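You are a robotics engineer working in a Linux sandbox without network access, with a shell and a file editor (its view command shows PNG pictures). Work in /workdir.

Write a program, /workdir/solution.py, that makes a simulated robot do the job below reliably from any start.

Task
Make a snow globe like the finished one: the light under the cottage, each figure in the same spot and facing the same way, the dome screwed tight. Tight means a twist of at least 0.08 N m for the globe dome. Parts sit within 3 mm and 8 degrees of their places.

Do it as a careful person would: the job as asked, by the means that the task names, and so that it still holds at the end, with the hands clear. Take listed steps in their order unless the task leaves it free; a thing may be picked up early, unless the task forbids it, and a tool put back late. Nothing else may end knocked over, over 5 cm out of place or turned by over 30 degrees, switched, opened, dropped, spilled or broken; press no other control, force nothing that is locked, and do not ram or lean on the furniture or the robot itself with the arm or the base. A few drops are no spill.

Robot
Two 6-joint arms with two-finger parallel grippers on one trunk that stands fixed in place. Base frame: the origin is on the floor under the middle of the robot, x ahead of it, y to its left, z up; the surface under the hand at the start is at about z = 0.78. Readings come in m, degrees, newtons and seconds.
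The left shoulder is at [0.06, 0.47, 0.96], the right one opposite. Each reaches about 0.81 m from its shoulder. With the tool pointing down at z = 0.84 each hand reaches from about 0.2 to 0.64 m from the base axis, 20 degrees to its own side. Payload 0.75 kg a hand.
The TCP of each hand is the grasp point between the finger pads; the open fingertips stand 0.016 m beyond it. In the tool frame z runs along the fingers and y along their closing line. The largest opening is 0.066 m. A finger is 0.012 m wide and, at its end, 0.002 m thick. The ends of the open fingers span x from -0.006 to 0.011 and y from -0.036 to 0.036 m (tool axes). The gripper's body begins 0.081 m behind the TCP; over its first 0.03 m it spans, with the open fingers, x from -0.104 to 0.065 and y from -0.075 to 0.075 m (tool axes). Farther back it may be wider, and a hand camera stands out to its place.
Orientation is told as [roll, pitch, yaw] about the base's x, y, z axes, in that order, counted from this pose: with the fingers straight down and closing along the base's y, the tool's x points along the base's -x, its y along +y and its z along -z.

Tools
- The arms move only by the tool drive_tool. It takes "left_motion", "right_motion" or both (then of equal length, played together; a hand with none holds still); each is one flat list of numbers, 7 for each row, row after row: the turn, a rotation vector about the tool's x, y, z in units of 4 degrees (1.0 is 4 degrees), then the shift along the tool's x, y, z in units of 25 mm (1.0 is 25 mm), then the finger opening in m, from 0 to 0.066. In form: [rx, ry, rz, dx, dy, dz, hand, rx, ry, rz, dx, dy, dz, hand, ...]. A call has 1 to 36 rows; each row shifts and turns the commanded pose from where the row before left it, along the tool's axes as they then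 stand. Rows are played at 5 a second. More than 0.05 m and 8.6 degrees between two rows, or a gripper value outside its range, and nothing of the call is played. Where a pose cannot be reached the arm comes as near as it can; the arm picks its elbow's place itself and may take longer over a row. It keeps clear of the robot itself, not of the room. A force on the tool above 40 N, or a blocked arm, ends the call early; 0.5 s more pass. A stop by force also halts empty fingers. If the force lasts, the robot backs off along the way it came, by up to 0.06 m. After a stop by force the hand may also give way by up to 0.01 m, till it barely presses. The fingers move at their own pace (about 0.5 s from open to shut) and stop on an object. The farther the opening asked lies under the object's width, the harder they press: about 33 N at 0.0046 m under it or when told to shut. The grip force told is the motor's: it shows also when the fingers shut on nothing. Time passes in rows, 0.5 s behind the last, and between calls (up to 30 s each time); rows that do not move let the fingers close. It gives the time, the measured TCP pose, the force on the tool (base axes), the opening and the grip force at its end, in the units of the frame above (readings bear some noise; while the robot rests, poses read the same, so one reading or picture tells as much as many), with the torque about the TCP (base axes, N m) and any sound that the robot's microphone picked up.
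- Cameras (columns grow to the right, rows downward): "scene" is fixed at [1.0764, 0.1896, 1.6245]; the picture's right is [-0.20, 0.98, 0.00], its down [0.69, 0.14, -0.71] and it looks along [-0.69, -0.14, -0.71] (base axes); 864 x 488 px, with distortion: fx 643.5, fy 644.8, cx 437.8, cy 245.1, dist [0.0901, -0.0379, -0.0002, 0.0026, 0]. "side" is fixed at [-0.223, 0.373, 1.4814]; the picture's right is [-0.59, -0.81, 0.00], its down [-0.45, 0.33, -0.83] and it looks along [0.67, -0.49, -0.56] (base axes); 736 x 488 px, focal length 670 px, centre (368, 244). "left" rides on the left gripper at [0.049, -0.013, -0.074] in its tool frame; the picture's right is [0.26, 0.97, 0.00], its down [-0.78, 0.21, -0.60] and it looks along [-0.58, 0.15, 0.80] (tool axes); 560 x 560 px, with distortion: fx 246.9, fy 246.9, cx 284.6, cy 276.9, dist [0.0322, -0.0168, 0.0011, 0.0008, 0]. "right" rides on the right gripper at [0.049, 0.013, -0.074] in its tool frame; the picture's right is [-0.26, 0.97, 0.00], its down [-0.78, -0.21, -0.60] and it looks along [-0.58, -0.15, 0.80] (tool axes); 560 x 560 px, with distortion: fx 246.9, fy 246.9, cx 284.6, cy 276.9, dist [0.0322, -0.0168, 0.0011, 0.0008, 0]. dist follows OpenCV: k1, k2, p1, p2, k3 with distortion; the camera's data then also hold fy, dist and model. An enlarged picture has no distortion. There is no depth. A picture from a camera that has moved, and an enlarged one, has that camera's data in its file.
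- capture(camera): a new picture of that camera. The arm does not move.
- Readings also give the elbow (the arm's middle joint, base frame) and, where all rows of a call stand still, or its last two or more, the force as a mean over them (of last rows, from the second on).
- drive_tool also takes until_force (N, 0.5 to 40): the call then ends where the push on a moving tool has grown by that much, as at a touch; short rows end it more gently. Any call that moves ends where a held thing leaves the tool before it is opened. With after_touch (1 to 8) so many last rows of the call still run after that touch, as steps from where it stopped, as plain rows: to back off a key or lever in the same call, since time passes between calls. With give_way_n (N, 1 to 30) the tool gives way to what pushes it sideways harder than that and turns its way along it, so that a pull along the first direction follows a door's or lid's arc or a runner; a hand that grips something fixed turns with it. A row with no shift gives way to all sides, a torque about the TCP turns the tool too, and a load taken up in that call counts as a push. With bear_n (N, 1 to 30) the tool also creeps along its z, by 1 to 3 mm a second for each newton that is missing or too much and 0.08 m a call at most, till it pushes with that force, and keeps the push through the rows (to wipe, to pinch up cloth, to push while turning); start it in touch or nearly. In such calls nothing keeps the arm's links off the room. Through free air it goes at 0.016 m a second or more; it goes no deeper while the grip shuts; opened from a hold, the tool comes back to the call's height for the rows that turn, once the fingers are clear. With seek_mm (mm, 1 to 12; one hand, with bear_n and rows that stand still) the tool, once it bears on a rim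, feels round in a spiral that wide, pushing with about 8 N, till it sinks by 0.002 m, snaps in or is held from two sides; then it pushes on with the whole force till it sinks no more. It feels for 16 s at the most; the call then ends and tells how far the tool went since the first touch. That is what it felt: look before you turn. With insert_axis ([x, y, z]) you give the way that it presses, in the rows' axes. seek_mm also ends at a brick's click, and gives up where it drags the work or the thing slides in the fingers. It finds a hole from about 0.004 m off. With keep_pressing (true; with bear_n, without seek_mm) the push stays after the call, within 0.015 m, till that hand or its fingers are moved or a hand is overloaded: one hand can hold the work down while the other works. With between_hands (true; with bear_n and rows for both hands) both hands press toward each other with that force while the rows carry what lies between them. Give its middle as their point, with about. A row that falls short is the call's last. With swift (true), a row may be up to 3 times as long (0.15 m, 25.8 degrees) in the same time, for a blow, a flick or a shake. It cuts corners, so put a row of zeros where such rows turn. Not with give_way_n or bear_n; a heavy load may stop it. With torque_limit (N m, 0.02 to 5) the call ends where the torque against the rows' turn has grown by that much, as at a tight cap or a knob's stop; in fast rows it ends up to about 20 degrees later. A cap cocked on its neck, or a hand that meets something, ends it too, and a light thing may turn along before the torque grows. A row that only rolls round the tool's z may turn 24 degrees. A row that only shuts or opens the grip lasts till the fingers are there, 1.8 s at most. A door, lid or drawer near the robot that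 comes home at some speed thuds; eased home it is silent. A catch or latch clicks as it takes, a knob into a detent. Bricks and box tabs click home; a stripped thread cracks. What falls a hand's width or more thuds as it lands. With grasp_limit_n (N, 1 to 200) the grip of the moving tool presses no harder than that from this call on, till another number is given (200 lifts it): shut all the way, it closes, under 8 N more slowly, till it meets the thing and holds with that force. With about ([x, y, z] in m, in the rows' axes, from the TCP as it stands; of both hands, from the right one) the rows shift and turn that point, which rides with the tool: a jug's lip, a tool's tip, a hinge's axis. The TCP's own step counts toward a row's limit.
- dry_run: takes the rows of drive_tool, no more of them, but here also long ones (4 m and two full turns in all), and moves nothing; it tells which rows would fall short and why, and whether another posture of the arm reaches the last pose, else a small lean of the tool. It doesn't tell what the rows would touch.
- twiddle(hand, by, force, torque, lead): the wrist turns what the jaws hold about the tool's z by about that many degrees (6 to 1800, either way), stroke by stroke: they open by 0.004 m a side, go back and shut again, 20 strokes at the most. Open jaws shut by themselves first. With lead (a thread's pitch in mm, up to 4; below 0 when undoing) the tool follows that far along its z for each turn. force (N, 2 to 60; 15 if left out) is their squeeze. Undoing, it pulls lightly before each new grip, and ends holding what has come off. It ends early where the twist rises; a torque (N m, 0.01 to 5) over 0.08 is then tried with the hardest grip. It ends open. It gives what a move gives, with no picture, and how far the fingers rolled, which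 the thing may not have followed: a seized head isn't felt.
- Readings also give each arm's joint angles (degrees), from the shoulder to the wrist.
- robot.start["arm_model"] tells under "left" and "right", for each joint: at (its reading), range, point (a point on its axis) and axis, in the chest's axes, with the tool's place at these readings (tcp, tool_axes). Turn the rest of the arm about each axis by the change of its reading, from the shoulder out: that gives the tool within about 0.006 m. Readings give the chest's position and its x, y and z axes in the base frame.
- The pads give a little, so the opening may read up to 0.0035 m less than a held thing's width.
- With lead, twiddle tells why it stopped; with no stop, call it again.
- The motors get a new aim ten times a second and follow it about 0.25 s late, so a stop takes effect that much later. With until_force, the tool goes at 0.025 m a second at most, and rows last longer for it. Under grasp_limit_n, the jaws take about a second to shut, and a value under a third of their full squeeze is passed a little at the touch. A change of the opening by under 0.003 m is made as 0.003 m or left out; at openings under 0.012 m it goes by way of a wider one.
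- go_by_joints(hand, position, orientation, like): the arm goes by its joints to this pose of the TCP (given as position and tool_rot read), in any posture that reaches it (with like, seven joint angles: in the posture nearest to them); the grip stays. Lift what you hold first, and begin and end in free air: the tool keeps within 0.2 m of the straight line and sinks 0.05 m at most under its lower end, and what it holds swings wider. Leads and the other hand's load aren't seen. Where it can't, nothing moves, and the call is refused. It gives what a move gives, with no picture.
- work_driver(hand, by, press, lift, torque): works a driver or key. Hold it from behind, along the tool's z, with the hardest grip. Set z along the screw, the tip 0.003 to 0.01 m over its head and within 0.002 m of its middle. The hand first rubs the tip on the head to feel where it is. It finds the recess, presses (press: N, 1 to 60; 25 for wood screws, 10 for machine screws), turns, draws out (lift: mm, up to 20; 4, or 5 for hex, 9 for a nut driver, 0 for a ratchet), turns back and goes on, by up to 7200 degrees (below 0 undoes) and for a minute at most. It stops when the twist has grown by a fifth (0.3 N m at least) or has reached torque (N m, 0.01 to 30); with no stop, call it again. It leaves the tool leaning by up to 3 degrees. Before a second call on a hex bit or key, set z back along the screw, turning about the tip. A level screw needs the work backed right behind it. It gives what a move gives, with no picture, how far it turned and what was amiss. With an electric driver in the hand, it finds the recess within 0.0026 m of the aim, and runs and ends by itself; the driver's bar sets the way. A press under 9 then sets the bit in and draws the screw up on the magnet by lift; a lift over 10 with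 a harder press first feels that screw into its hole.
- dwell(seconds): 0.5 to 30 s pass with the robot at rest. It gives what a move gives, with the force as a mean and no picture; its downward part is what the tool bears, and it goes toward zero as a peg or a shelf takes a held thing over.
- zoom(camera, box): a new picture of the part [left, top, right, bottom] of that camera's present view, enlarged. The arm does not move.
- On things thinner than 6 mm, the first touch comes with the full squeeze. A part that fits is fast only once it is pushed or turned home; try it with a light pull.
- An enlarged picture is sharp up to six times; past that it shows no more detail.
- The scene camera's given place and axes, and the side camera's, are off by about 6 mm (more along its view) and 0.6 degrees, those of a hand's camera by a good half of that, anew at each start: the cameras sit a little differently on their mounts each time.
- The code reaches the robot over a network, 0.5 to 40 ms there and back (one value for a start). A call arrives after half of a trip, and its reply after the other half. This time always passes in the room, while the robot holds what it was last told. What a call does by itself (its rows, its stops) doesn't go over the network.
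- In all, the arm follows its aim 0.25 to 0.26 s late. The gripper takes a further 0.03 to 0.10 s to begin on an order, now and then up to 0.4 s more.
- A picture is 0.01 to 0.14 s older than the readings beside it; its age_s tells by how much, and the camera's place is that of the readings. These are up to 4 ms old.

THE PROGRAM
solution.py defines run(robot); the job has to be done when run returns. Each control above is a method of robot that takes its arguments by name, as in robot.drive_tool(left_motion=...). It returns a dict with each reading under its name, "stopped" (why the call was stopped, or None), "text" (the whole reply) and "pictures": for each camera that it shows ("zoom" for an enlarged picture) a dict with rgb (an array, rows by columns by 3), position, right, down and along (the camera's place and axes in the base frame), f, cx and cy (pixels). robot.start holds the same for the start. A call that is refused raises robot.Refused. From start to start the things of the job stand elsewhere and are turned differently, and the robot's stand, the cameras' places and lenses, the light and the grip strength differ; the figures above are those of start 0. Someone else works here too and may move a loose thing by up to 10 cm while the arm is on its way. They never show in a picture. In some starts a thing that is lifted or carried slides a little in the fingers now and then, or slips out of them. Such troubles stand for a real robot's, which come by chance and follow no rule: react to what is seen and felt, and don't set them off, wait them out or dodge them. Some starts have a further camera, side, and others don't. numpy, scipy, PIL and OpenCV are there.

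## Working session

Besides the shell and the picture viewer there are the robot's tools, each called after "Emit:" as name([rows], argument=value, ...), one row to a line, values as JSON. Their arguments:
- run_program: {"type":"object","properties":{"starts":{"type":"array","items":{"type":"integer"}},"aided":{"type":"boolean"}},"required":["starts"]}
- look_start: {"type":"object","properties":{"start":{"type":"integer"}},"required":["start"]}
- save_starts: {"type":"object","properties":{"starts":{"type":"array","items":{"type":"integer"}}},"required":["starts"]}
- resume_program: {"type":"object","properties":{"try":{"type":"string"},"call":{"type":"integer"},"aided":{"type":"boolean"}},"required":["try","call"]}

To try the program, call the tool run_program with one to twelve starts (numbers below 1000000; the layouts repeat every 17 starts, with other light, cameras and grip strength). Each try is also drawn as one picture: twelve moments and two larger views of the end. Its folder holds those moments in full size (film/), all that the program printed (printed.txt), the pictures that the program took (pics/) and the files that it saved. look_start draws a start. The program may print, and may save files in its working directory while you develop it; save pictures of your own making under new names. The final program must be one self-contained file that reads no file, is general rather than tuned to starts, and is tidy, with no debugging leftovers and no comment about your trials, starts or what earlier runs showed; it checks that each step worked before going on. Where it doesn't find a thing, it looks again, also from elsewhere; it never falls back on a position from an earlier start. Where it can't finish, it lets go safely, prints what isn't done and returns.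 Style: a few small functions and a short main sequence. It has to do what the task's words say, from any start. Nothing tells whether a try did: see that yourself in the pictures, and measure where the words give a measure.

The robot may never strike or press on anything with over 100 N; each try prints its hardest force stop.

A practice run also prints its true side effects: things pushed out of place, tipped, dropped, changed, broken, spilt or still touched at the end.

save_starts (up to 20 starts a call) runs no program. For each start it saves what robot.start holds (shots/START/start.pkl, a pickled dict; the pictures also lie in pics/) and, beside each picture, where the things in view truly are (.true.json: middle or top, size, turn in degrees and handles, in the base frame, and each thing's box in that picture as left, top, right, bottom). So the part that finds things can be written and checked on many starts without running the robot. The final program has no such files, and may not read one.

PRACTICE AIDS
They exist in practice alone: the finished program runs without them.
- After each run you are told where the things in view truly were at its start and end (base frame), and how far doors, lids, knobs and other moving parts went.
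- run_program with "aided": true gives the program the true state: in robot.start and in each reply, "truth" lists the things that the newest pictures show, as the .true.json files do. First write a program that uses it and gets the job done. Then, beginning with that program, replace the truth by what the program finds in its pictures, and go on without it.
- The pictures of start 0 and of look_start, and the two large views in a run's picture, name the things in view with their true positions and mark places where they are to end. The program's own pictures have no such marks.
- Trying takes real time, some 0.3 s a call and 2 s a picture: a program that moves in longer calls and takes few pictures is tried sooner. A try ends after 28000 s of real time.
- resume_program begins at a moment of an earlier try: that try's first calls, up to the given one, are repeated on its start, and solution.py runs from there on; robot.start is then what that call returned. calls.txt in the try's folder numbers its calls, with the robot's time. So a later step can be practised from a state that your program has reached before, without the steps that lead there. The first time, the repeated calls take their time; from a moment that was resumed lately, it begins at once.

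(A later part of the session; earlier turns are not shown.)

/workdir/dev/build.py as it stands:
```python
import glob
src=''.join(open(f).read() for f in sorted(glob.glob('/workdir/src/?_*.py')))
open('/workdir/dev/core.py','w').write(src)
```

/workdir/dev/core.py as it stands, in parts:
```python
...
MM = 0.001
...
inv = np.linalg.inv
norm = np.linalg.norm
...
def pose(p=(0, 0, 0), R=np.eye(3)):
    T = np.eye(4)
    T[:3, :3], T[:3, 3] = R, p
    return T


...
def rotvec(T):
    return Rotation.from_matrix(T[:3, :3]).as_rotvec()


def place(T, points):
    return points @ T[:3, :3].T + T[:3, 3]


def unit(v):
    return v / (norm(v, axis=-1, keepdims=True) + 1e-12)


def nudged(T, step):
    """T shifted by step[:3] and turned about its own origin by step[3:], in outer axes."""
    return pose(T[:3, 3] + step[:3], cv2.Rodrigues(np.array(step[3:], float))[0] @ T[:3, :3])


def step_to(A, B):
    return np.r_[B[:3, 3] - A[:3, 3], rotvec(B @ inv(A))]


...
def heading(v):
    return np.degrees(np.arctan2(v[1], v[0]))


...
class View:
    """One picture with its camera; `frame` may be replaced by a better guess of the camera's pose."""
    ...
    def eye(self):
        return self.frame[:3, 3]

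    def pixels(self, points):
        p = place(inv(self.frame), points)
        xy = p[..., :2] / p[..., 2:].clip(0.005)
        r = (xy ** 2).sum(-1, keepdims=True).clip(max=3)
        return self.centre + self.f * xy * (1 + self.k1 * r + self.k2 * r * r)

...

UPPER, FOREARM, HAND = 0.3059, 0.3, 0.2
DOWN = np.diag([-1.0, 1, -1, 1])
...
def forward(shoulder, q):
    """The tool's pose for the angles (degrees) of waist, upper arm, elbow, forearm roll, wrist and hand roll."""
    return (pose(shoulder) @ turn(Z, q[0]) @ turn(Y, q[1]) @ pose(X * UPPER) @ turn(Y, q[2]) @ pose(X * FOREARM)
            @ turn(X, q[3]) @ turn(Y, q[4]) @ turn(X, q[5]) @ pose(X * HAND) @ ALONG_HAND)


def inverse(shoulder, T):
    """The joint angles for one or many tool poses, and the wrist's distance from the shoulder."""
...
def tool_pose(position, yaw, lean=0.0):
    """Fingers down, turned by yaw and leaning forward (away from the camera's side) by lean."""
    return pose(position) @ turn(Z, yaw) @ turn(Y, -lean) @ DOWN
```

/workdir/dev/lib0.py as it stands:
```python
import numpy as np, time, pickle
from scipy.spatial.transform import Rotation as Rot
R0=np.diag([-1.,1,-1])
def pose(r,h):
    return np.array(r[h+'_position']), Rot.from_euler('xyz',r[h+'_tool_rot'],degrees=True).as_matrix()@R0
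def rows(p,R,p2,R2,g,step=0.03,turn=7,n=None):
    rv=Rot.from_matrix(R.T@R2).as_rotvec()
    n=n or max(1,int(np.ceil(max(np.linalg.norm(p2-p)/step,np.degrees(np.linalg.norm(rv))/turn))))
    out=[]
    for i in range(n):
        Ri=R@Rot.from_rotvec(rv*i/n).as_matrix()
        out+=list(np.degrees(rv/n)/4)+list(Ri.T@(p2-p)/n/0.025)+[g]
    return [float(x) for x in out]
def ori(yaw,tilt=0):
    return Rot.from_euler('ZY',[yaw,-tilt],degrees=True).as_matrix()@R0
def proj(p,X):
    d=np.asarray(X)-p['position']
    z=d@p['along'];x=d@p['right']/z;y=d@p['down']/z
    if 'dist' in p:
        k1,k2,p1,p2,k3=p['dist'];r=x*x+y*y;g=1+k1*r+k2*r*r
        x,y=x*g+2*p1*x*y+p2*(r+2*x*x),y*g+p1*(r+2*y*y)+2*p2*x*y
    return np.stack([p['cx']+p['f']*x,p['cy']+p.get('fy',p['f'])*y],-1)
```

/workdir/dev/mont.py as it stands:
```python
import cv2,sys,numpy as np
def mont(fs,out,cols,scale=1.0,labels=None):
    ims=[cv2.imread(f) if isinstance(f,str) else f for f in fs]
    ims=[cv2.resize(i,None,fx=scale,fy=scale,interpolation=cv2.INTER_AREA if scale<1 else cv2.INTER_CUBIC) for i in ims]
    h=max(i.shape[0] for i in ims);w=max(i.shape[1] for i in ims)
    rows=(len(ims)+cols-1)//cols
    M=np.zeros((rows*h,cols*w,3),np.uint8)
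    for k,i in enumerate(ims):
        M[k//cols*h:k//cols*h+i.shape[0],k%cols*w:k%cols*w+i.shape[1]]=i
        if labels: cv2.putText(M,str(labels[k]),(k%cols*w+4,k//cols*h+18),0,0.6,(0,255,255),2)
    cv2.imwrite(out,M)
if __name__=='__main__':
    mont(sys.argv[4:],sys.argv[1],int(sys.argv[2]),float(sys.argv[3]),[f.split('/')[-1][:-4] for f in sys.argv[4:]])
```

```bash
cd /workdir; cat dev/truth.txt | head -150; cat solution.py
```

```text
0 [0.0001, 0.0001, 0.9599] [1.0, -0.0002, 0.0] ['scene', 'right', 'left', 'side'] [1.0764 0.1896 1.6245] [0.3305, 0.1274, 1.031] [0.3548, -0.2211, 1.036]
    globe plinth ([0.499, -0.135, 0.798], [0.132, 0.132, 0.036], -16.0, 0, [0.78, 0.816])
    finished snow globe ([0.399, -0.497, 0.863], [0.132, 0.132, 0.166], -85.0, 0, [0.78, 0.946])
    globe dome ([0.391, -0.323, 0.85], [0.12, 0.12, 0.141], 7.0, 0, [0.78, 0.921])
    figure board ([0.397, 0.056, 0.788], [0.17, 0.125, 0.016], -93.0, 0, [0.78, 0.796])
    button light ([0.373, -0.119, 0.792], [0.016, 0.016, 0.024], -84.0, 0, [0.78, 0.804])
    toy cottage ([0.357, -0.195, 0.8], [0.038, 0.032, 0.041], 93.0, 0, [0.78, 0.821])
    tall fir ([0.558, 0.003, 0.818], [0.026, 0.026, 0.076], -49.0, 0, [0.78, 0.855])
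    small fir ([0.426, 0.194, 0.807], [0.022, 0.022, 0.054], 72.0, 0, [0.78, 0.833])
    toy deer ([0.362, 0.058, 0.81], [0.03, 0.008, 0.047], -93.0, 0, [0.786, 0.834])
    toy lantern ([0.434, 0.11, 0.819], [0.014, 0.014, 0.066], -93.0, 0, [0.786, 0.852])
    others ['soft dusting brush', 'flat paintbrush', 'small sorting dish', 'paste spatula', 'fox card', 'clear wrapper']
1 [-0.0001, 0.0001, 0.96] [1.0, 0.0, 0.0] ['scene', 'right', 'left', 'side'] [1.0572 0.2746 1.4199] [0.3303, 0.1281, 1.0247] [0.364, -0.2064, 1.0325]
    globe plinth ([0.428, -0.128, 0.798], [0.132, 0.132, 0.036], -92.0, 0, [0.78, 0.816])
    finished snow globe ([0.367, -0.495, 0.863], [0.132, 0.132, 0.166], -106.0, 0, [0.78, 0.946])
    globe dome ([0.396, -0.314, 0.85], [0.12, 0.12, 0.141], -113.0, 0, [0.78, 0.921])
    figure board ([0.317, 0.046, 0.788], [0.17, 0.125, 0.016], -91.0, 0, [0.78, 0.796])
    button light ([0.292, -0.185, 0.792], [0.016, 0.016, 0.024], 124.0, 0, [0.78, 0.804])
    toy cottage ([0.356, -0.009, 0.816], [0.038, 0.032, 0.041], 164.0, 0, [0.796, 0.837])
    tall fir ([0.482, -0.025, 0.818], [0.026, 0.026, 0.076], -92.0, 0, [0.78, 0.855])
    small fir ([0.419, 0.087, 0.807], [0.022, 0.022, 0.054], -104.0, 0, [0.78, 0.833])
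    toy deer ([0.282, 0.046, 0.81], [0.03, 0.008, 0.047], -91.0, 0, [0.786, 0.834])
    toy lantern ([0.353, 0.1, 0.819], [0.014, 0.014, 0.066], -91.0, 0, [0.786, 0.852])
    others ['soft dusting brush', 'small sorting dish', 'paste spatula', 'flat paintbrush', 'clear wrapper', 'fox card']
2 [0.0, 0.0001, 0.9601] [1.0, -0.0002, 0.0] ['scene', 'right', 'left', 'side'] [0.9986 0.3508 1.7694] [0.3962, 0.6055, 0.9896] [0.3023, -0.3243, 1.0794]
    globe plinth ([0.489, -0.247, 0.798], [0.132, 0.132, 0.036], -113.0, 0, [0.78, 0.816])
    finished snow globe ([0.454, -0.564, 0.863], [0.132, 0.132, 0.166], -91.0, 0, [0.78, 0.946])
    globe dome ([0.511, -0.416, 0.85], [0.12, 0.12, 0.141], -90.0, 0, [0.78, 0.921])
    figure board ([0.45, -0.05, 0.788], [0.17, 0.125, 0.016], -90.0, 0, [0.78, 0.796])
    button light ([0.468, 0.052, 0.792], [0.016, 0.016, 0.024], -103.0, 0, [0.78, 0.804])
    toy cottage ([0.355, 0.048, 0.8], [0.038, 0.032, 0.041], 28.0, 0, [0.78, 0.821])
    tall fir ([0.364, -0.167, 0.818], [0.026, 0.026, 0.076], -7.0, 0, [0.78, 0.855])
    small fir ([0.39, -0.402, 0.807], [0.022, 0.022, 0.054], 33.0, 0, [0.78, 0.833])
    toy deer ([0.415, -0.051, 0.81], [0.03, 0.008, 0.047], -90.0, 0, [0.786, 0.834])
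    toy lantern ([0.485, 0.005, 0.819], [0.014, 0.014, 0.066], -90.0, 0, [0.786, 0.852])
    others ['greeting card', 'patterned paper sheet', 'foam tape roll']
3 [-0.0, -0.0, 0.9599] [1.0, 0.0, 0.0] ['scene', 'right', 'left', 'side'] [-0.1991  0.2053  1.5962] [0.3471, 0.0715, 1.037] [0.3349, -0.2501, 1.0288]
    globe plinth ([0.365, -0.176, 0.798], [0.132, 0.132, 0.036], 180.0, 0, [0.78, 0.816])
    finished snow globe ([0.327, -0.503, 0.863], [0.132, 0.132, 0.166], -85.0, 0, [0.78, 0.946])
    globe dome ([0.345, -0.337, 0.85], [0.12, 0.12, 0.141], -13.0, 0, [0.78, 0.921])
    figure board ([0.347, 0.029, 0.788], [0.17, 0.125, 0.016], -88.0, 0, [0.78, 0.796])
    button light ([0.481, -0.04, 0.792], [0.016, 0.016, 0.024], 101.0, 0, [0.78, 0.804])
    toy cottage ([0.472, 0.112, 0.8], [0.038, 0.032, 0.041], -68.0, 0, [0.78, 0.821])
    tall fir ([0.409, 0.251, 0.818], [0.026, 0.026, 0.076], -139.0, 0, [0.78, 0.855])
    small fir ([0.461, -0.266, 0.807], [0.022, 0.022, 0.054], -163.0, 0, [0.78, 0.833])
    toy deer ([0.312, 0.027, 0.81], [0.03, 0.008, 0.047], -88.0, 0, [0.786, 0.834])
    toy lantern ([0.38, 0.085, 0.819], [0.014, 0.014, 0.066], -88.0, 0, [0.786, 0.852])
    others ['soft dusting brush', 'clear wrapper', 'flat paintbrush', 'small sorting dish', 'paste spatula', 'fox card']
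4 [0.0, -0.0, 0.9599] [1.0, -0.0002, 0.0] ['scene', 'right', 'left', 'side'] [0.8312 0.327  1.6775] [0.3397, 0.0996, 1.0015] [0.3588, -0.2157, 1.023]
    globe plinth ([0.38, -0.177, 0.798], [0.132, 0.132, 0.036], -93.0, 0, [0.78, 0.816])
    finished snow globe None
    globe dome ([0.334, -0.36, 0.85], [0.12, 0.12, 0.141], 131.0, 0, [0.78, 0.921])
    figure board ([0.367, 0.013, 0.788], [0.17, 0.125, 0.016], -89.0, 0, [0.78, 0.796])
    button light ([0.461, -0.064, 0.792], [0.016, 0.016, 0.024], 61.0, 0, [0.78, 0.804])
    toy cottage ([0.368, 0.146, 0.8], [0.038, 0.032, 0.041], -46.0, 0, [0.78, 0.821])
    tall fir ([0.502, -0.263, 0.818], [0.026, 0.026, 0.076], -57.0, 0, [0.78, 0.855])
    small fir ([0.513, -0.187, 0.807], [0.022, 0.022, 0.054], 140.0, 0, [0.78, 0.833])
    toy deer ([0.332, 0.012, 0.81], [0.03, 0.008, 0.047], -89.0, 0, [0.786, 0.834])
    toy lantern ([0.401, 0.069, 0.819], [0.014, 0.014, 0.066], -89.0, 0, [0.786, 0.852])
    others ['fox card', 'clear wrapper', 'paste spatula', 'frosted paper sprig', 'small sorting dish', 'paper deer cutout', 'soft dusting brush']
5 [-0.0001, 0.0001, 0.9598] [1.0, 0.0, 0.0] ['scene', 'right', 'left', 'side'] [-0.1789 -0.1003  1.6079] [0.3003, 0.1892, 1.1] [0.3402, -0.097, 1.0017]
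    globe plinth ([0.477, -0.115, 0.798], [0.132, 0.132, 0.036], 102.0, 0, [0.78, 0.816])
    finished snow globe ([0.456, -0.433, 0.863], [0.132, 0.132, 0.166], -76.0, 0, [0.78, 0.946])
    globe dome ([0.362, -0.274, 0.85], [0.12, 0.12, 0.141], -89.0, 0, [0.78, 0.921])
    figure board ([0.378, 0.085, 0.788], [0.17, 0.125, 0.016], -85.0, 0, [0.78, 0.796])
    button light ([0.316, -0.174, 0.792], [0.016, 0.016, 0.024], 172.0, 0, [0.78, 0.804])
    toy cottage ([0.497, 0.074, 0.8], [0.038, 0.032, 0.041], -76.0, 0, [0.78, 0.821])
    tall fir ([0.336, -0.048, 0.818], [0.026, 0.026, 0.076], -103.0, 0, [0.78, 0.855])
    small fir ([0.464, 0.205, 0.807], [0.022, 0.022, 0.054], 8.0, 0, [0.78, 0.833])
    toy deer ([0.343, 0.081, 0.81], [0.03, 0.008, 0.047], -85.0, 0, [0.786, 0.834])
    toy lantern ([0.408, 0.143, 0.819], [0.014, 0.014, 0.066], -85.0, 0, [0.786, 0.852])
    others ['clear wrapper', 'paste spatula', 'soft dusting brush', 'small sorting dish', 'flat paintbrush', 'fine paintbrush']
6 [0.0002, 0.0, 0.96] [1.0, -0.0002, 0.0] ['scene', 'right', 'left', 'side'] [0.7582 0.547  1.5412] [0.2613, 0.1273, 1.1006] [0.2755, -0.0897, 1.0567]
    globe plinth ([0.4, -0.074, 0.798], [0.132, 0.132, 0.036], 89.0, 0, [0.78, 0.816])
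    finished snow globe ([0.375, -0.444, 0.863], [0.132, 0.132, 0.166], -77.0, 0, [0.78, 0.946])
    globe dome ([0.369, -0.263, 0.85], [0.12, 0.12, 0.141], 134.0, 0, [0.78, 0.921])
    figure board ([0.336, 0.1, 0.788], [0.17, 0.125, 0.016], -92.0, 0, [0.78, 0.796])
    button light ([0.287, -0.053, 0.792], [0.016, 0.016, 0.024], 14.0, 0, [0.78, 0.804])
    toy cottage ([0.234, 0.103, 0.8], [0.038, 0.032, 0.041], -37.0, 0, [0.78, 0.821])
    tall fir ([0.509, -0.009, 0.818], [0.026, 0.026, 0.076], 168.0, 0, [0.78, 0.855])
    small fir ([0.548, 0.124, 0.807], [0.022, 0.022, 0.054], 142.0, 0, [0.78, 0.833])
    toy deer ([0.301, 0.1, 0.81], [0.03, 0.008, 0.047], -92.0, 0, [0.786, 0.834])
    toy lantern ([0.373, 0.153, 0.819], [0.014, 0.014, 0.066], -92.0, 0, [0.786, 0.852])
    others ['clear wrapper', 'paste spatula']
7 [-0.0001, 0.0001, 0.96] [1.0, 0.0, 0.0] ['scene', 'right', 'left', 'side'] [1.0237 0.2215 1.6482] [0.3671, 0.1998, 1.0036] [0.3447, -0.0779, 1.0014]
    globe plinth ([0.367, -0.137, 0.798], [0.132, 0.132, 0.036], -1.0, 0, [0.78, 0.816])
    finished snow globe None
    globe dome ([0.394, -0.308, 0.85], [0.12, 0.12, 0.141], -71.0, 0, [0.78, 0.921])
    figure board ([0.35, 0.05, 0.788], [0.17, 0.125, 0.016], -90.0, 0, [0.78, 0.796])
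    button light ([0.441, 0.123, 0.792], [0.016, 0.016, 0.024], -54.0, 0, [0.78, 0.804])
    toy cottage ([0.468, 0.074, 0.8], [0.038, 0.032, 0.041], -61.0, 0, [0.78, 0.821])
    tall fir ([0.348, 0.186, 0.818], [0.026, 0.026, 0.076], 105.0, 0, [0.78, 0.855])
    small fir ([0.31, 0.254, 0.807], [0.022, 0.022, 0.054], 114.0, 0, [0.78, 0.833])
    toy deer ([0.315, 0.049, 0.81], [0.03, 0.008, 0.047], -90.0, 0, [0.786, 0.834])
    toy lantern ([0.385, 0.105, 0.819], [0.014, 0.014, 0.066], -90.0, 0, [0.786, 0.852])
    others ['fox card', 'clear wrapper', 'frosted paper sprig', 'paper deer cutout', 'paper hat cutout', 'paste spatula', 'fine paintbrush']
8 [0.0, 0.0001, 0.9601] [1.0, 0.0, 0.0] ['scene', 'right', 'left', 'side'] [0.9528 0.5795 1.4189] [0.2771, 0.0864, 1.0576] [0.3655, -0.2033, 1.0027]
    globe plinth ([0.491, -0.079, 0.798], [0.132, 0.132, 0.036], -86.0, 0, [0.78, 0.816])
    finished snow globe ([0.45, -0.431, 0.863], [0.132, 0.132, 0.166], -71.0, 0, [0.78, 0.946])
    globe dome ([0.528, -0.245, 0.85], [0.12, 0.12, 0.141], 177.0, 0, [0.78, 0.921])
    figure board ([0.456, 0.118, 0.788], [0.17, 0.125, 0.016], -91.0, 0, [0.78, 0.796])
    button light ([0.364, 0.091, 0.792], [0.016, 0.016, 0.024], -138.0, 0, [0.78, 0.804])
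    toy cottage ([0.511, 0.065, 0.816], [0.038, 0.032, 0.041], 50.0, 0, [0.796, 0.837])
    tall fir ([0.615, 0.081, 0.818], [0.026, 0.026, 0.076], 163.0, 0, [0.78, 0.855])
    small fir ([0.435, -0.216, 0.807], [0.022, 0.022, 0.054], -156.0, 0, [0.78, 0.833])
    toy deer ([0.421, 0.117, 0.81], [0.03, 0.008, 0.047], -91.0, 0, [0.786, 0.834])
    toy lantern ([0.492, 0.172, 0.819], [0.014, 0.014, 0.066], -91.0, 0, [0.786, 0.852])
    others ['soft dusting brush', 'flat paintbrush', 'small sorting dish', 'paste spatula', 'clear wrapper']
9 [0.0, 0.0001, 0.9599] [1.0, -0.0002, 0.0] ['scene', 'right', 'left', 'side'] [1.0945 0.3445 1.4744] [0.3124, 0.1681, 1.0642] [0.3803, -0.1738, 1.0019]
    globe plinth ([0.454, -0.096, 0.798], [0.132, 0.132, 0.036], -86.0, 0, [0.78, 0.816])
    finished snow globe ([0.46, -0.457, 0.863], [0.132, 0.132, 0.166], -95.0, 0, [0.78, 0.946])
    globe dome ([0.446, -0.275, 0.85], [0.12, 0.12, 0.141], -111.0, 0, [0.78, 0.921])
    figure board ([0.4, 0.1, 0.788], [0.17, 0.125, 0.016], -90.0, 0, [0.78, 0.796])
    button light ([0.486, 0.132, 0.792], [0.016, 0.016, 0.024], -5.0, 0, [0.78, 0.804])
    toy cottage ([0.492, 0.195, 0.8], [0.038, 0.032, 0.041], -84.0, 0, [0.78, 0.821])
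    tall fir ([0.347, 0.251, 0.818], [0.026, 0.026, 0.076], -164.0, 0, [0.78, 0.855])
    small fir ([0.321, -0.024, 0.807], [0.022, 0.022, 0.054], -10.0, 0, [0.78, 0.833])
    toy deer ([0.365, 0.099, 0.81], [0.03, 0.008, 0.047], -90.0, 0, [0.786, 0.834])
    toy lantern ([0.435, 0.155, 0.819], [0.014, 0.014, 0.066], -90.0, 0, [0.786, 0.852])
    others ['soft dusting brush', 'flat paintbrush', 'small sorting dish', 'paste spatula', 'clear wrapper', 'fine paintbrush']
10 [-0.0, -0.0001, 0.96] [1.0, -0.0002, 0.0] ['scene', 'right', 'left', 'side'] [0.9941 0.2806 1.5212] [0.3498, 0.0538, 1.0007] [0.2814, -0.2155, 1.1298]
    globe plinth ([0.322, -0.198, 0.798], [0.132, 0.132, 0.036], 2.0, 0, [0.78, 0.816])
    finished snow globe None
    globe dome ([0.351, -0.389, 0.85], [0.12, 0.12, 0.141], -72.0, 0, [0.78, 0.921])
    figure board ([0.36, 0.033, 0.788], [0.17, 0.125, 0.016], -83.0, 0, [0.78, 0.796])
    button light ([0.397, 0.151, 0.792], [0.016, 0.016, 0.024], 161.0, 0, [0.78, 0.804])
    toy cottage ([0.264, 0.118, 0.8], [0.038, 0.032, 0.041], -162.0, 0, [0.78, 0.821])
    tall fir ([0.467, -0.021, 0.818], [0.026, 0.026, 0.076], 5.0, 0, [0.78, 0.855])
    small fir ([0.34, -0.09, 0.807], [0.022, 0.022, 0.054], 153.0, 0, [0.78, 0.833])
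    toy deer ([0.326, 0.028, 0.81], [0.03, 0.008, 0.047], -83.0, 0, [0.786, 0.834])
    toy lantern ([0.388, 0.092, 0.819], [0.014, 0.014, 0.066], -83.0, 0, [0.786, 0.852])
    others ['clear wrapper', 'fox card', 'fine paintbrush', 'frosted paper sprig', 'paper deer cutout', 'Christmas frame', 'paste spatula']
11 [-0.0, 0.0001, 0.9599] [1.0, 0.0, 0.0] ['scene', 'right', 'left', 'side'] [-0.1687  0.3243  1.5941] [0.3945, 0.2633, 1.0255] [0.3459, -0.0732, 1.0016]
    globe plinth ([0.352, -0.047, 0.798], [0.132, 0.132, 0.036], -79.0, 0, [0.78, 0.816])
    finished snow globe None
    globe dome ([0.379, -0.213, 0.85], [0.12, 0.12, 0.141], 11.0, 0, [0.78, 0.921])
    figure board ([0.35, 0.15, 0.788], [0.17, 0.125, 0.016], -90.0, 0, [0.78, 0.796])
    button light ([0.253, 0.275, 0.792], [0.016, 0.016, 0.024], -45.0, 0, [0.78, 0.804])
    toy cottage ([0.363, 0.119, 0.816], [0.038, 0.032, 0.041], -133.0, 0, [0.796, 0.837])
    tall fir ([0.266, 0.146, 0.818], [0.026, 0.026, 0.076], 27.0, 0, [0.78, 0.855])
    small fir ([0.499, 0.159, 0.807], [0.022, 0.022, 0.054], -56.0, 0, [0.78, 0.833])
    toy deer ([0.315, 0.149, 0.81], [0.03, 0.008, 0.047], -90.0, 0, [0.786, 0.834])
    toy lantern ([0.385, 0.205, 0.819], [0.014, 0.014, 0.066], -90.0, 0, [0.786, 0.852])
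    others ['fox card', 'frosted paper sprig', 'clear wrapper', 'paper deer cutout', 'paste spatula', 'paper hat cutout', 'small sorting dish']
12 [-0.0, -0.0, 0.9599] [1.0, -0.0002, 0.0] ['scene', 'right', 'left', 'side'] [1.0654 0.3194 1.4047] [0.2763, 0.0896, 1.0522] [0.3723, -0.191, 1.0031]
    globe plinth ([0.46, -0.079, 0.798], [0.132, 0.132, 0.036], 8.0, 0, [0.78, 0.816])
    finished snow globe ([0.407, -0.422, 0.863], [0.132, 0.132, 0.166], -81.0, 0, [0.78, 0.946])
    globe dome ([0.362, -0.251, 0.85], [0.12, 0.12, 0.141], 10.0, 0, [0.78, 0.921])
    figure board ([0.358, 0.111, 0.788], [0.17, 0.125, 0.016], -91.0, 0, [0.78, 0.796])
    button light ([0.303, 0.031, 0.808], [0.016, 0.016, 0.024], -103.0, 0, [0.796, 0.82])
import sys,os,pickle
sys.path.insert(0,'/workdir/dev')
from core import *
import lib0
def run(robot):
    r=robot.start
    TR={t['name']:t for t in r['truth']}
    c=np.array(TR['globe plinth']['centre'])
    cmd={h:pose(*lib0.pose(r,h)) for h in ('left','right')}
    SH={'left':np.array([.06,.47,.96]),'right':np.array([.06,-.47,.96])}
    log=[];rng=np.random.default_rng(0)
    def go(h,T,pic=True,g=.066):
        mo=lib0.rows(cmd[h][:3,3],cmd[h][:3,:3],T[:3,3],T[:3,:3],g,.03,8); cmd[h]=T
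        r=robot.drive_tool(**{h+'_motion':mo+[0,0,0,0,0,0,g]})
        log.append(dict(h=h,cmd=T,r=r,pic=robot.capture(camera=h)['pictures'][h] if pic else None))
    for h in ('right','left'):
        o='left' if h=='right' else 'right'
        if norm((c-SH[h])[:2])>.62: continue
        go(o,tool_pose(SH[o]+[.3,0,.12],0),False)
        az=heading(c-SH[h])
        for yaw,lean,dz in [(0,0,.2),(0,20,.1),(60,15,.1),(130,0,.1),(60,20,.17),(-50,20,.1),(-130,0,.1),(-60,0,.12),(0,15,.1)]:
            T=tool_pose(c+[0,0,dz],az+yaw,lean)
            if inverse(SH[h],T)[1]>.6: T[:3,3]-=unit(c-SH[h])*[1,1,0]*(inverse(SH[h],T)[1]-.59)
            go(h,T)
            q=inverse(SH[h],T)[0]
            for s in (1,-1):
                go(h,forward(SH[h],q+s*2.5*np.array([1,-1,1,1,-1,1])*(1 if yaw>0 else np.array([1,1,-1,1,1,1]))))
        for k in range(16):
            q=q+rng.normal(0,.4,6);go(h,forward(SH[h],q))
    pickle.dump((TR,log),open('out.pkl','wb'))
```

View /workdir/start0/pics/000_scene.png

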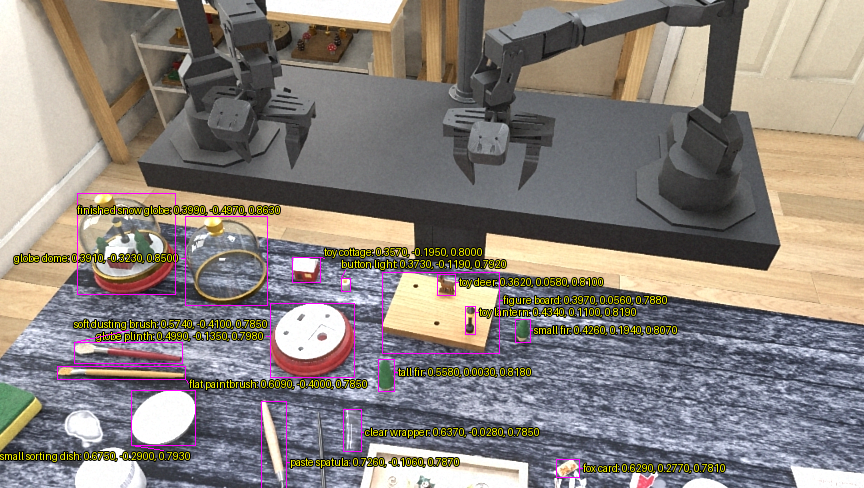

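```bash
cd /workdir/dev; cat > t5.py <<'E'
from core import *
import pickle
from scipy.optimize import least_squares
np.set_printoptions(precision=2,suppress=True,linewidth=170)
D=pickle.load(open('kin.pkl','rb'))
SH={'left':np.array([.06,.47,.96]),'right':np.array([.06,-.47,.96])}
print(type(D), list(D.keys()) if isinstance(D,dict) else len(D))
for s,rows in (D.items() if isinstance(D,dict) else enumerate(D)):
  for h in SH:
    R=[r for r in rows if r[0]==h and r[3] is not None and r[4]>.7]
    if len(R)<10: continue
    q=np.array([inverse(SH[h],r[2])[0] for r in R])
    def load(q):
        a=np.radians(q);c2=np.cos(a[1]);c3=np.cos(a[1]+a[2]);T=forward(SH[h],q);rad=np.array([np.cos(a[0]),np.sin(a[0]),0])
        hz=T[:3,2]@rad
        return np.array([(c2*.3*2.2+c3*.3*1.3+hz*.1),(c3*.3*1.3+hz*.1)])
    L=np.array([load(a) for a in q])
    for mode in (0,1):
        def res(x):
            out=[]
            for r,a,l in zip(R,q,L):
                d=x[:6].copy()
                if mode: d[1:3]+=x[12:14]*l
                T=forward(SH[h],a+d)@nudged(np.eye(4),np.r_[x[6:9]*MM,np.radians(x[9:12])])
                T=nudged(T,np.r_[x[14:16]*MM,0,0,0,0])
                e=step_to(T,r[3]);out.append(np.r_[e[:3]/MM,np.degrees(e[3:])*2])
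            return np.r_[np.concatenate(out),x[:6]/3*.3,x[6:9]/4*.3,x[9:12]/.4*.3,x[12:14]*.05,x[14:16]*.5]
        o=least_squares(res,np.zeros(16),loss='soft_l1',f_scale=.5)
        e=o.fun[:6*len(R)].reshape(-1,6)/[1,1,1,2,2,2]
        print(s,h,len(R),mode,'x',o.x,'\n    rms',np.sqrt((e**2).mean(0)),'max',abs(e).max(0))
E
python3 t5.py
```

```text
<class 'dict'> [11, 0, 23]
11 left 43 0 x [-0.67  0.77 -0.78  2.72  1.48 -0.46 -0.12 -5.24 -3.54 -0.2  -0.21 -0.01  0.    0.    1.88 -1.26] 
    rms [0.38 0.21 0.43 0.1  0.16 0.06] max [1.29 0.7  1.22 0.21 0.54 0.2 ]
11 left 43 1 x [-0.67  1.08 -0.67  2.72  1.49 -0.46 -0.12 -5.24 -3.64 -0.2  -0.21 -0.01 -0.31 -0.33  1.8  -1.23] 
    rms [0.38 0.21 0.42 0.1  0.16 0.06] max [1.29 0.7  1.27 0.21 0.53 0.2 ]
11 right 42 0 x [ 0.01  0.42 -0.66  0.62 -0.22  0.99 -1.87 -0.52  4.18 -0.3  -0.12  0.02  0.    0.   -0.46 -2.06] 
    rms [0.56 0.8  0.52 0.18 0.2  0.09] max [2.27 2.92 1.7  0.73 0.87 0.3 ]
11 right 42 1 x [-0.08 -0.19 -1.93  0.64 -0.21  0.89 -1.81 -0.52  4.71 -0.31 -0.11  0.02  0.6   3.62 -0.85 -1.31] 
    rms [0.59 0.72 0.41 0.19 0.21 0.09] max [2.14 2.75 1.27 0.76 0.92 0.31]
0 right 43 0 x [ 1.27  0.16 -0.23 -3.52 -1.38 -0.41 -3.81 -2.02  2.23 -0.11 -0.06 -0.01  0.   -0.   -3.62  0.23] 
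    rms [0.37 0.37 0.52 0.2  0.16 0.07] max [1.3  0.8  1.44 0.72 0.4  0.26]
0 right 43 1 x [ 1.22 -0.55 -1.4  -3.5  -1.37 -0.46 -3.74 -2.02  2.65 -0.11 -0.05 -0.01  0.7   3.16 -3.71  0.71] 
    rms [0.38 0.33 0.46 0.19 0.16 0.07] max [1.28 0.77 1.47 0.68 0.4  0.25]
23 right 43 0 x [ 0.31  0.5  -0.66 -1.7   1.43 -2.02 -3.32  3.1  -2.05  0.32 -0.07 -0.03 -0.   -0.    0.27  1.43] 
    rms [0.67 0.49 0.47 0.19 0.2  0.11] max [2.84 1.56 1.76 0.72 0.76 0.41]
23 right 43 1 x [ 0.26  0.26 -1.56 -1.68  1.43 -2.08 -3.31  3.1  -1.83  0.32 -0.07 -0.03  0.22  2.46  0.02  1.81] 
    rms [0.67 0.46 0.4  0.19 0.21 0.11] max [2.78 1.59 1.53 0.72 0.79 0.39]
```

```bash
cd /workdir; python3 -c "
import pickle,numpy as np
s=pickle.load(open('shots/0/start.pkl','rb'))
m=s['arm_model']['right']
print(m)
print(s['text'][:1500])
print({k:(v if k!='rgb' else v.shape) for k,v in s['pictures']['right'].items()})
"; sed -n 1,8p runs/007_start0/calls.txt | cut -c1-400
```

```text
{'at': [40.15, 5.66, 0.0, 87.57, 0.1, 87.48, 40.02], 'range': [[-175.0, 175.0], [-104.0, 70.0], [0.0, 0.0], [2.0, 178.0], [-175.0, 175.0], [-105.0, 126.0], [-175.0, 175.0]], 'point': [[0.06, -0.47, -0.048], [0.06, -0.47, 0.0], [0.06, -0.47, 0.0], [0.1279, -0.4127, 0.2927], [0.2805, -0.284, 0.2814], [0.3568, -0.2196, 0.2758], [0.3557, -0.2203, 0.1711]], 'axis': [[0.0, 0.0, 1.0], [-0.6448, 0.7643, 0.0], [0.0, 0.0, 0.0], [-0.6448, 0.7643, 0.0], [0.7631, 0.6438, -0.0562], [-0.6448, 0.7644, 0.0018], [-0.0105, -0.0066, -0.9999]], 'slides': [False, False, False, False, False, False, False], 'tcp': [0.3548, -0.2209, 0.0761], 'tool_axes': [[-1.0, -0.0015, 0.0097], [-0.0015, 1.0, -0.0065], [-0.0097, -0.0065, -0.9999]]}
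time: 0.0
left_position: [0.3305, 0.1274, 1.031]
left_tool_rot: [0.6, 0.5, -0.1]
left_ft_force: [0.0, 0.4, 0.1]
left_torque: [-0.01, 0.06, 0.01]
left_grip_width: 0.066
left_finger_force: 0.1
left_joint angles: [51.7, 15.9, 0.0, 74.4, 0.0, 90.5, 51.6]
left_elbow: [0.146, 0.361, 1.2321]
right_position: [0.3548, -0.2211, 1.036]
right_tool_rot: [-0.4, 0.6, 0.1]
right_ft_force: [0.6, -0.1, 0.0]
right_torque: [0.01, 0.07, 0.0]
right_grip_width: 0.066
right_finger_force: 0.1
right_joint angles: [40.2, 5.7, 0.0, 87.6, 0.1, 87.5, 40.0]
right_elbow: [0.1278, -0.4129, 1.2531]
chest position: [0.0001, 0.0001, 0.9599]
chest axes: [[1.0, -0.0002, 0.0], [0.0002, 1.0, 0.0], [0.0, 0.0, 1.0]]
{'position': array([ 0.3059, -0.2075,  1.1104]), 'right': array([ 0.2542,  0.9671, -0.0095]), 'down': array([ 0.7832, -0.2001,  0.5887]), 'along': array([ 0.5674, -0.1571, -0.8083]), 'f': 246.9, 'cx': 284.6, 'cy': 276.9, 'fy': 246.9, 'dist': array([ 0.0322, -0.0168,  0.0011,  0.0008,  0.    ]), 'model': 'radial', 'age_s': 0.101, 'rgb': (560, 560, 3)}
1 3.2 s drive_tool
2 5.1 s drive_tool
3 5.1 s capture
4 6.3 s drive_tool
5 6.3 s capture
6 7.8 s drive_tool
7 7.9 s capture
8 9.4 s drive_tool
```

```bash
cd /workdir; cat > src/d_arm.py <<'E'


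# ---------------------------------------------------------------- one arm

class Trouble(Exception):
    """A step did not work out."""


class Arm:
    """Steers one arm by its joints, making up for their friction and for the errors of their readings."""

    def __init__(self, robot, side):
        self.robot, self.side = robot, side
        chest = pose(robot.start["chest position"], np.transpose(robot.start["chest axes"]))
        self.shoulder = place(chest, np.array(robot.start["arm_model"][side]["point"][1]))
        self.offsets = np.zeros(6)                              # true minus read joint angles
        self.doubt = np.diag([1.0, 0.7, 0.7, 2.5, 2.0, 1.5]) ** 2
        self.camera_shift = np.zeros(3)                         # true minus given place, in tool axes
        self.lag = np.array([[-0.15, -2.0, -0.5, -0.35, -0.8, -0.35],   # command minus reading, turning down
                             [0.15, 0.3, 1.0, 0.35, 0.3, 0.35]])        # and turning up
        self.way = np.zeros(6, int)
        self.opening = WIDEST
        self.note(robot.start)
        self.aim = self.read.copy()

    def note(self, reply):
        R = Rotation.from_euler("xyz", reply[self.side + "_tool_rot"], degrees=True).as_matrix()
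        self.read = inverse(self.shoulder, pose(reply[self.side + "_position"], R) @ DOWN)[0]
        self.gap = reply[self.side + "_grip_width"]
        self.reply = reply

    @property
    def joints(self):
        return self.read + self.offsets

    @property
    def tool(self):
        return forward(self.shoulder, self.joints)

    def play(self, aims, pace=1.0, **options):
        """Lead the command through these joint angles; a stop by the robot raises Trouble."""
        rows = []
        for aim in aims:
            line = [forward(self.shoulder, q) for q in np.linspace(self.aim, aim, 9)]
            steps = np.array([step_to(a, b) for a, b in zip(line, line[1:])])
            count = 8 * max(norm(steps[:, :3], axis=1).max() / 0.03, norm(steps[:, 3:], axis=1).max() / 0.13) / pace
            line = [forward(self.shoulder, q) for q in np.linspace(self.aim, aim, int(count) + 2)]
            for step in (inv(a) @ b for a, b in zip(line, line[1:])):
                rows.append([*np.degrees(rotvec(step)) / 4, *step[:3, 3] / 0.025, self.opening])
            self.aim = np.array(aim)
        for first in range(0, len(rows), 36):
            motion = {self.side + "_motion": np.ravel(rows[first:first + 36]).tolist()}
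            self.note(self.robot.drive_tool(**motion, **options))
            if self.reply["stopped"]:
                self.aim = self.read + self.lag.mean(0)
                raise Trouble(f"the {self.side} arm was stopped: {self.reply['stopped']}")

    def follow(self, path, pace=1.0, learn=True):
        """Go through true joint angles, taking up each joint's friction before it turns."""
        aims, here = [], self.read
        for there in np.array(path) - self.offsets:
            self.way = np.where(abs(there - here) > 0.03, there > here, self.way).astype(int)
            lag = self.lag[self.way, range(6)]
            aims += [here + lag, there + lag]
            here = there
        self.play(aims + aims[-1:], pace)
        if learn:
            self.lag[self.way, range(6)] = self.aim - self.read

    def settle(self, T, within=0.3 * MM, tries=6):
        """Bring the tool to a pose nearby."""
        for _ in range(tries):
            miss = step_to(self.tool, T)
            if norm(miss[:3]) < within and norm(miss[3:]) < within / 0.04:
                return
            self.follow([inverse(self.shoulder, T)[0]], pace=0.3)

    def grip(self, opening, **options):
        self.opening = float(np.clip(opening, 0, WIDEST))
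        self.play([self.aim] * 3, **options)
E
sed -i 's/^UPPER, FOREARM, HAND = 0.3059, 0.3, 0.2/UPPER, FOREARM, HAND, WIDEST = 0.3059, 0.3, 0.2, 0.066/' src/c_kin.py
python3 dev/build.py
cat > solution.py <<'E'
import sys,os,pickle
sys.path.insert(0,'/workdir/dev')
from core import *
np.set_printoptions(precision=2,suppress=True,linewidth=170)
def run(robot):
    f=open('log.txt','w')
    TR={t['name']:t for t in robot.start['truth']}
    A={h:Arm(robot,h) for h in('left','right')}
    log=[]
    def zoom(cam,pic,c,rad,tag):
        v=View(pic);uv=v.pixels(np.array(c));d=(np.array(c)-v.eye)@v.frame[:3,2]
        half=max(rad/d*v.f[0]/v.size[1],1/12)*v.size;half=np.minimum(half,v.size/2)
        uv=np.clip(uv,half,v.size-half)
        r=robot.zoom(camera=cam,box=[float(x) for x in np.r_[uv-half,uv+half].round()])
        log.append(dict(tag=tag,cam=cam,pic=r['pictures']['zoom'],reply={k:v for k,v in A[cam].reply.items() if k not in('pictures','truth')} if cam in A else None))
    def cap(cam,tag):
        r=robot.capture(camera=cam)
        for t in r.get('truth',[]): TR[t['name']]=t
        log.append(dict(tag=tag,cam=cam,pic=r['pictures'][cam],reply={k:v for k,v in r.items() if k not in('pictures',)}))
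        return r['pictures'][cam]
    park={'left':[-25,-75,95,0,70,0],'right':[25,-75,95,0,70,0]}
    park={'left':[20,-95,110,0,70,0],'right':[-20,-95,110,0,70,0]}
    for h,a in A.items():
        q=a.joints.copy();q[1:]=park[h][1:]
        a.follow([q,park[h]],1.4)
    p=cap('scene','all')
    names=['globe plinth','finished snow globe','globe dome','figure board','button light','toy cottage','tall fir','small fir','toy deer','toy lantern']
    for n in names:
        if n in TR: zoom('scene',p,TR[n]['centre'],max(TR[n]['size'])*.6+.02,n)
    rng=np.random.default_rng(1)
    for h,a in A.items():
        first=True
        for n in names:
            if n not in TR or n=='finished snow globe': continue
            c=np.array(TR[n]['centre'])
            if (c[1]>0.02)!=(h=='left') and not (n=='figure board' and h=='left'): continue
            big=max(TR[n]['size'])>.1
            T=tool_pose([c[0],c[1],.99 if n=='globe dome' else .97 if big else .96],heading(c-a.shoulder),15)
            T[:3,3]-=unit((c-a.shoulder)*[1,1,0])*.03
            while inverse(a.shoulder,T)[1]>.585: T[:3,3]-=unit((c-a.shoulder)*[1,1,0])*.005
            q=inverse(a.shoulder,T)[0];q[5]=rng.uniform(-40,40);T=forward(a.shoulder,q)
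            path=[q]
            if first: path=[np.r_[q[0],a.joints[1:]],q]
            a.follow(path,1.2)
            errs=[]
            for k in range(5 if big else 0):
                e=step_to(a.tool,T);errs.append(round(norm(e[:3])*1e3,2));a.follow([q],.3)
            print(h,n,errs,a.lag.ravel(),file=f,flush=True)
            p=cap(h,n);zoom(h,p,c,max(TR[n]['size'])*.6+.025,n)
            if n in('globe plinth','figure board') and (h=='left')==(n=='figure board'):
                for g in (.04,.02):
                    a.grip(g);p=cap(h,'fingers');zoom(h,p,place(a.tool,np.array([0,0,.005])),.04,'fingers')
                a.grip(.066)
            first=False
        a.follow([np.r_[a.joints[0],park[h][1:]],park[h]],1.4)
    for l in log: l['pic']['rgb']=cv2.imencode('.png',l['pic']['rgb'])[1]
    pickle.dump((TR,log),open('out.pkl','wb'))
E
```

```text
(no output)
```

Emit:
run_program(starts=[102], aided=true)

```text
start 102: the program crashed; ended at 0 s after 1 calls; force stops 0; side effects: none; picture: runs/008_start102/film.png
truly, at the start (base frame, m): globe plinth middle [0.499, -0.135, 0.798], turned -16.0 degrees; button light middle [0.373, -0.119, 0.792], turned -84.0 degrees; toy cottage middle [0.357, -0.195, 0.8], turned 93.0 degrees; tall fir middle [0.558, 0.003, 0.818], turned -49.0 degrees; small fir middle [0.426, 0.194, 0.807], turned 72.0 degrees; toy deer middle [0.362, 0.058, 0.81], turned -93.0 degrees; toy lantern middle [0.434, 0.11, 0.819], turned -93.0 degrees; globe dome middle [0.391, -0.323, 0.85], turned 7.0 degrees; figure board middle [0.397, 0.056, 0.788], turned -93.0 degrees; clear wrapper middle [0.637, -0.028, 0.785], its own corners [[0.603, -0.024, 0.78], [0.611, -0.049, 0.78], [0.67, -0.025, 0.78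], [0.665, -0.011, 0.781]], 72% lying open; fox card middle [0.629, 0.277, 0.781], turned -48.0 degrees; frosted paper sprig middle [0.654, 0.301, 0.78], turned 45.0 degrees; fine paintbrush middle [0.7, -0.05, 0.783], turned 23.0 degrees; paper deer cutout middle [0.677, 0.282, 0.781], turned 23.0 degrees; finished snow globe middle [0.399, -0.497, 0.863], turned -85.0 degrees
truly, at the end (base frame, m): globe plinth middle [0.499, -0.135, 0.798], turned -16.0 degrees; button light middle [0.373, -0.119, 0.792], turned -84.0 degrees; toy cottage middle [0.357, -0.195, 0.8], turned 93.0 degrees; tall fir middle [0.558, 0.003, 0.818], turned -49.0 degrees; small fir middle [0.426, 0.194, 0.807], turned 72.0 degrees; toy deer middle [0.362, 0.058, 0.81], turned -93.0 degrees; toy lantern middle [0.434, 0.11, 0.819], turned -93.0 degrees; globe dome middle [0.391, -0.323, 0.85], turned 7.0 degrees; figure board middle [0.397, 0.056, 0.788], turned -93.0 degrees; clear wrapper middle [0.637, -0.028, 0.785], its own corners [[0.603, -0.024, 0.78], [0.611, -0.049, 0.78], [0.67, -0.025, 0.78], [0.665, -0.011, 0.781]], 72% lying open; fox card middle [0.629, 0.277, 0.781], turned -48.0 degrees; frosted paper sprig middle [0.654, 0.301, 0.78], turned 45.0 degrees; fine paintbrush middle [0.7, -0.05, 0.783], turned 23.0 degrees; paper deer cutout middle [0.677, 0.282, 0.781], turned 23.0 degrees; finished snow globe middle [0.399, -0.497, 0.863], turned -85.0 degrees
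Traceback (most recent call last):
  File "solution.py", line 25, in run
    a.follow([q,park[h]],1.4)
    ~~~~~~~~^^^^^^^^^^^^^^^^^
  File "/workdir/dev/core.py", line 288, in follow
    self.play(aims + aims[-1:], pace)
    ~~~~~~~~~^^^^^^^^^^^^^^^^^^^^^^^^
  File "/workdir/dev/core.py", line 275, in play
    self.note(self.robot.drive_tool(**motion, **options))
              ~~~~~~~~~~~~~~~~~~~~~^^^^^^^^^^^^^^^^^^^^^
Refused: row 2 steps farther than a row can; nothing moved
```

```bash
cd /workdir; sed -i 's|max() / 0.03, norm(steps\[:, 3:\], axis=1).max() / 0.13) / pace|max() / 0.04, norm(steps[:, 3:], axis=1).max() / 0.14) / pace|' src/d_arm.py; grep -n "count = " src/d_arm.py; sed -i 's/,1\.4)/,1)/g; s/path,1\.2)/path,1)/' solution.py; python3 dev/build.py
```

```text
46:            count = 8 * max(norm(steps[:, :3], axis=1).max() / 0.04, norm(steps[:, 3:], axis=1).max() / 0.14) / pace
```

Emit:
run_program(starts=[102], aided=true)

```text
start 102: the program ran to its end; ended at 68 s after 71 calls; force stops 0; side effects: none; picture: runs/009_start102/film.png
truly, at the start (base frame, m): globe plinth middle [0.499, -0.135, 0.798], turned -16.0 degrees; button light middle [0.373, -0.119, 0.792], turned -84.0 degrees; toy cottage middle [0.357, -0.195, 0.8], turned 93.0 degrees; tall fir middle [0.558, 0.003, 0.818], turned -49.0 degrees; small fir middle [0.426, 0.194, 0.807], turned 72.0 degrees; toy deer middle [0.362, 0.058, 0.81], turned -93.0 degrees; toy lantern middle [0.434, 0.11, 0.819], turned -93.0 degrees; globe dome middle [0.391, -0.323, 0.85], turned 7.0 degrees; figure board middle [0.397, 0.056, 0.788], turned -93.0 degrees; clear wrapper middle [0.637, -0.028, 0.785], its own corners [[0.603, -0.024, 0.78], [0.611,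 -0.049, 0.78], [0.67, -0.025, 0.78], [0.665, -0.011, 0.781]], 72% lying open; fox card middle [0.629, 0.277, 0.781], turned -48.0 degrees; frosted paper sprig middle [0.654, 0.301, 0.78], turned 45.0 degrees; fine paintbrush middle [0.7, -0.05, 0.783], turned 23.0 degrees; paper deer cutout middle [0.677, 0.282, 0.781], turned 23.0 degrees; finished snow globe middle [0.399, -0.497, 0.863], turned -85.0 degrees
truly, at the end (base frame, m): globe plinth middle [0.499, -0.135, 0.798], turned -16.0 degrees; button light middle [0.373, -0.119, 0.792], turned -84.0 degrees; toy cottage middle [0.357, -0.195, 0.8], turned 93.0 degrees; tall fir middle [0.558, 0.003, 0.818], turned -49.0 degrees; small fir middle [0.426, 0.194, 0.807], turned 72.0 degrees; toy deer middle [0.362, 0.058, 0.81], turned -93.0 degrees; toy lantern middle [0.434, 0.11, 0.819], turned -93.0 degrees; globe dome middle [0.391, -0.323, 0.85], turned 7.0 degrees; finished snow globe middle [0.399, -0.497, 0.863], turned -85.0 degrees; soft dusting brush middle [0.574, -0.41, 0.785], turned -87.0 degrees; greeting card middle [0.63, 0.63, 0.78], turned -84.0 degrees; flat paintbrush middle [0.609, -0.4, 0.785], turned -82.0 degrees; foam tape roll middle [0.649, 0.459, 0.785], turned -90.0 degrees; paper hat cutout middle [0.626, 0.378, 0.781], turned 101.0 degrees; plywood sledge shape middle [0.661, 0.392, 0.783], turned 70.0 degrees; paper poinsettia middle [0.664, 0.395, 0.78], turned 63.0 degrees
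```

```bash
cd /workdir; cat runs/009_start102/log.txt; cat > dev/t6.py <<'E'
import pickle,sys,cv2
from mont import mont
TR,log=pickle.load(open(sys.argv[1]+'/out.pkl','rb'))
ims=[cv2.imdecode(l['pic']['rgb'],1)[:,:,::-1] for l in log]
H=[(i,l) for i,l in zip(ims,log) if l['cam']!='scene']
mont([i for i,l in H],'/workdir/dev/m1.png',7,.45,[l['cam'][0]+l['tag'][-8:] for i,l in H])
cv2.imwrite('/workdir/dev/m2.png',ims[0])
E
cd dev; python3 t6.py ../runs/009_start102
```

```text
left figure board [np.float64(3.79), np.float64(5.82), np.float64(2.67), np.float64(6.96), np.float64(1.13)] [-0.01 -1.29 -0.18  0.04 -0.39 -0.17  0.05  0.52  0.55  0.16  0.08 -0.21]
left small fir [] [-0.01 -1.18 -0.18  0.06 -0.01 -0.17  0.04  0.52  0.26  0.16  0.08  0.1 ]
left toy deer [] [-0.2  -1.18 -0.46 -0.23 -0.01 -0.23  0.04  0.39  0.26  0.16  0.27  0.1 ]
left toy lantern [] [-0.2  -1.18 -0.7  -0.12 -0.01 -0.23  0.24  0.82  0.26  0.16  0.22  0.23]
right globe plinth [np.float64(2.87), np.float64(2.03), np.float64(2.17), np.float64(1.83), np.float64(1.74)] [ 1.08 -1.2  -0.2  -0.2  -0.16  0.11  0.22  0.35  0.4  -0.1  -0.12  0.29]
right globe dome [np.float64(8.2), np.float64(1.63), np.float64(2.22), np.float64(0.83), np.float64(1.35)] [ 0.46 -0.93 -0.14 -0.83 -0.21  0.65  0.49  0.7   0.1  -0.54 -0.19  0.47]
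right button light [] [ 0.46 -0.93 -0.29 -0.11 -0.67  0.65 -0.05  0.91  0.1  -0.54 -0.19 -0.24]
right toy cottage [] [-0.22 -1.12 -0.29 -0.11 -0.14 -0.63 -0.05  0.91  0.61  0.09 -0.19 -0.24]
right tall fir [] [-0.22 -1.12 -0.07 -0.11 -0.14 -0.63 -0.02  0.31  0.61  0.1  -0.19 -0.15]
```

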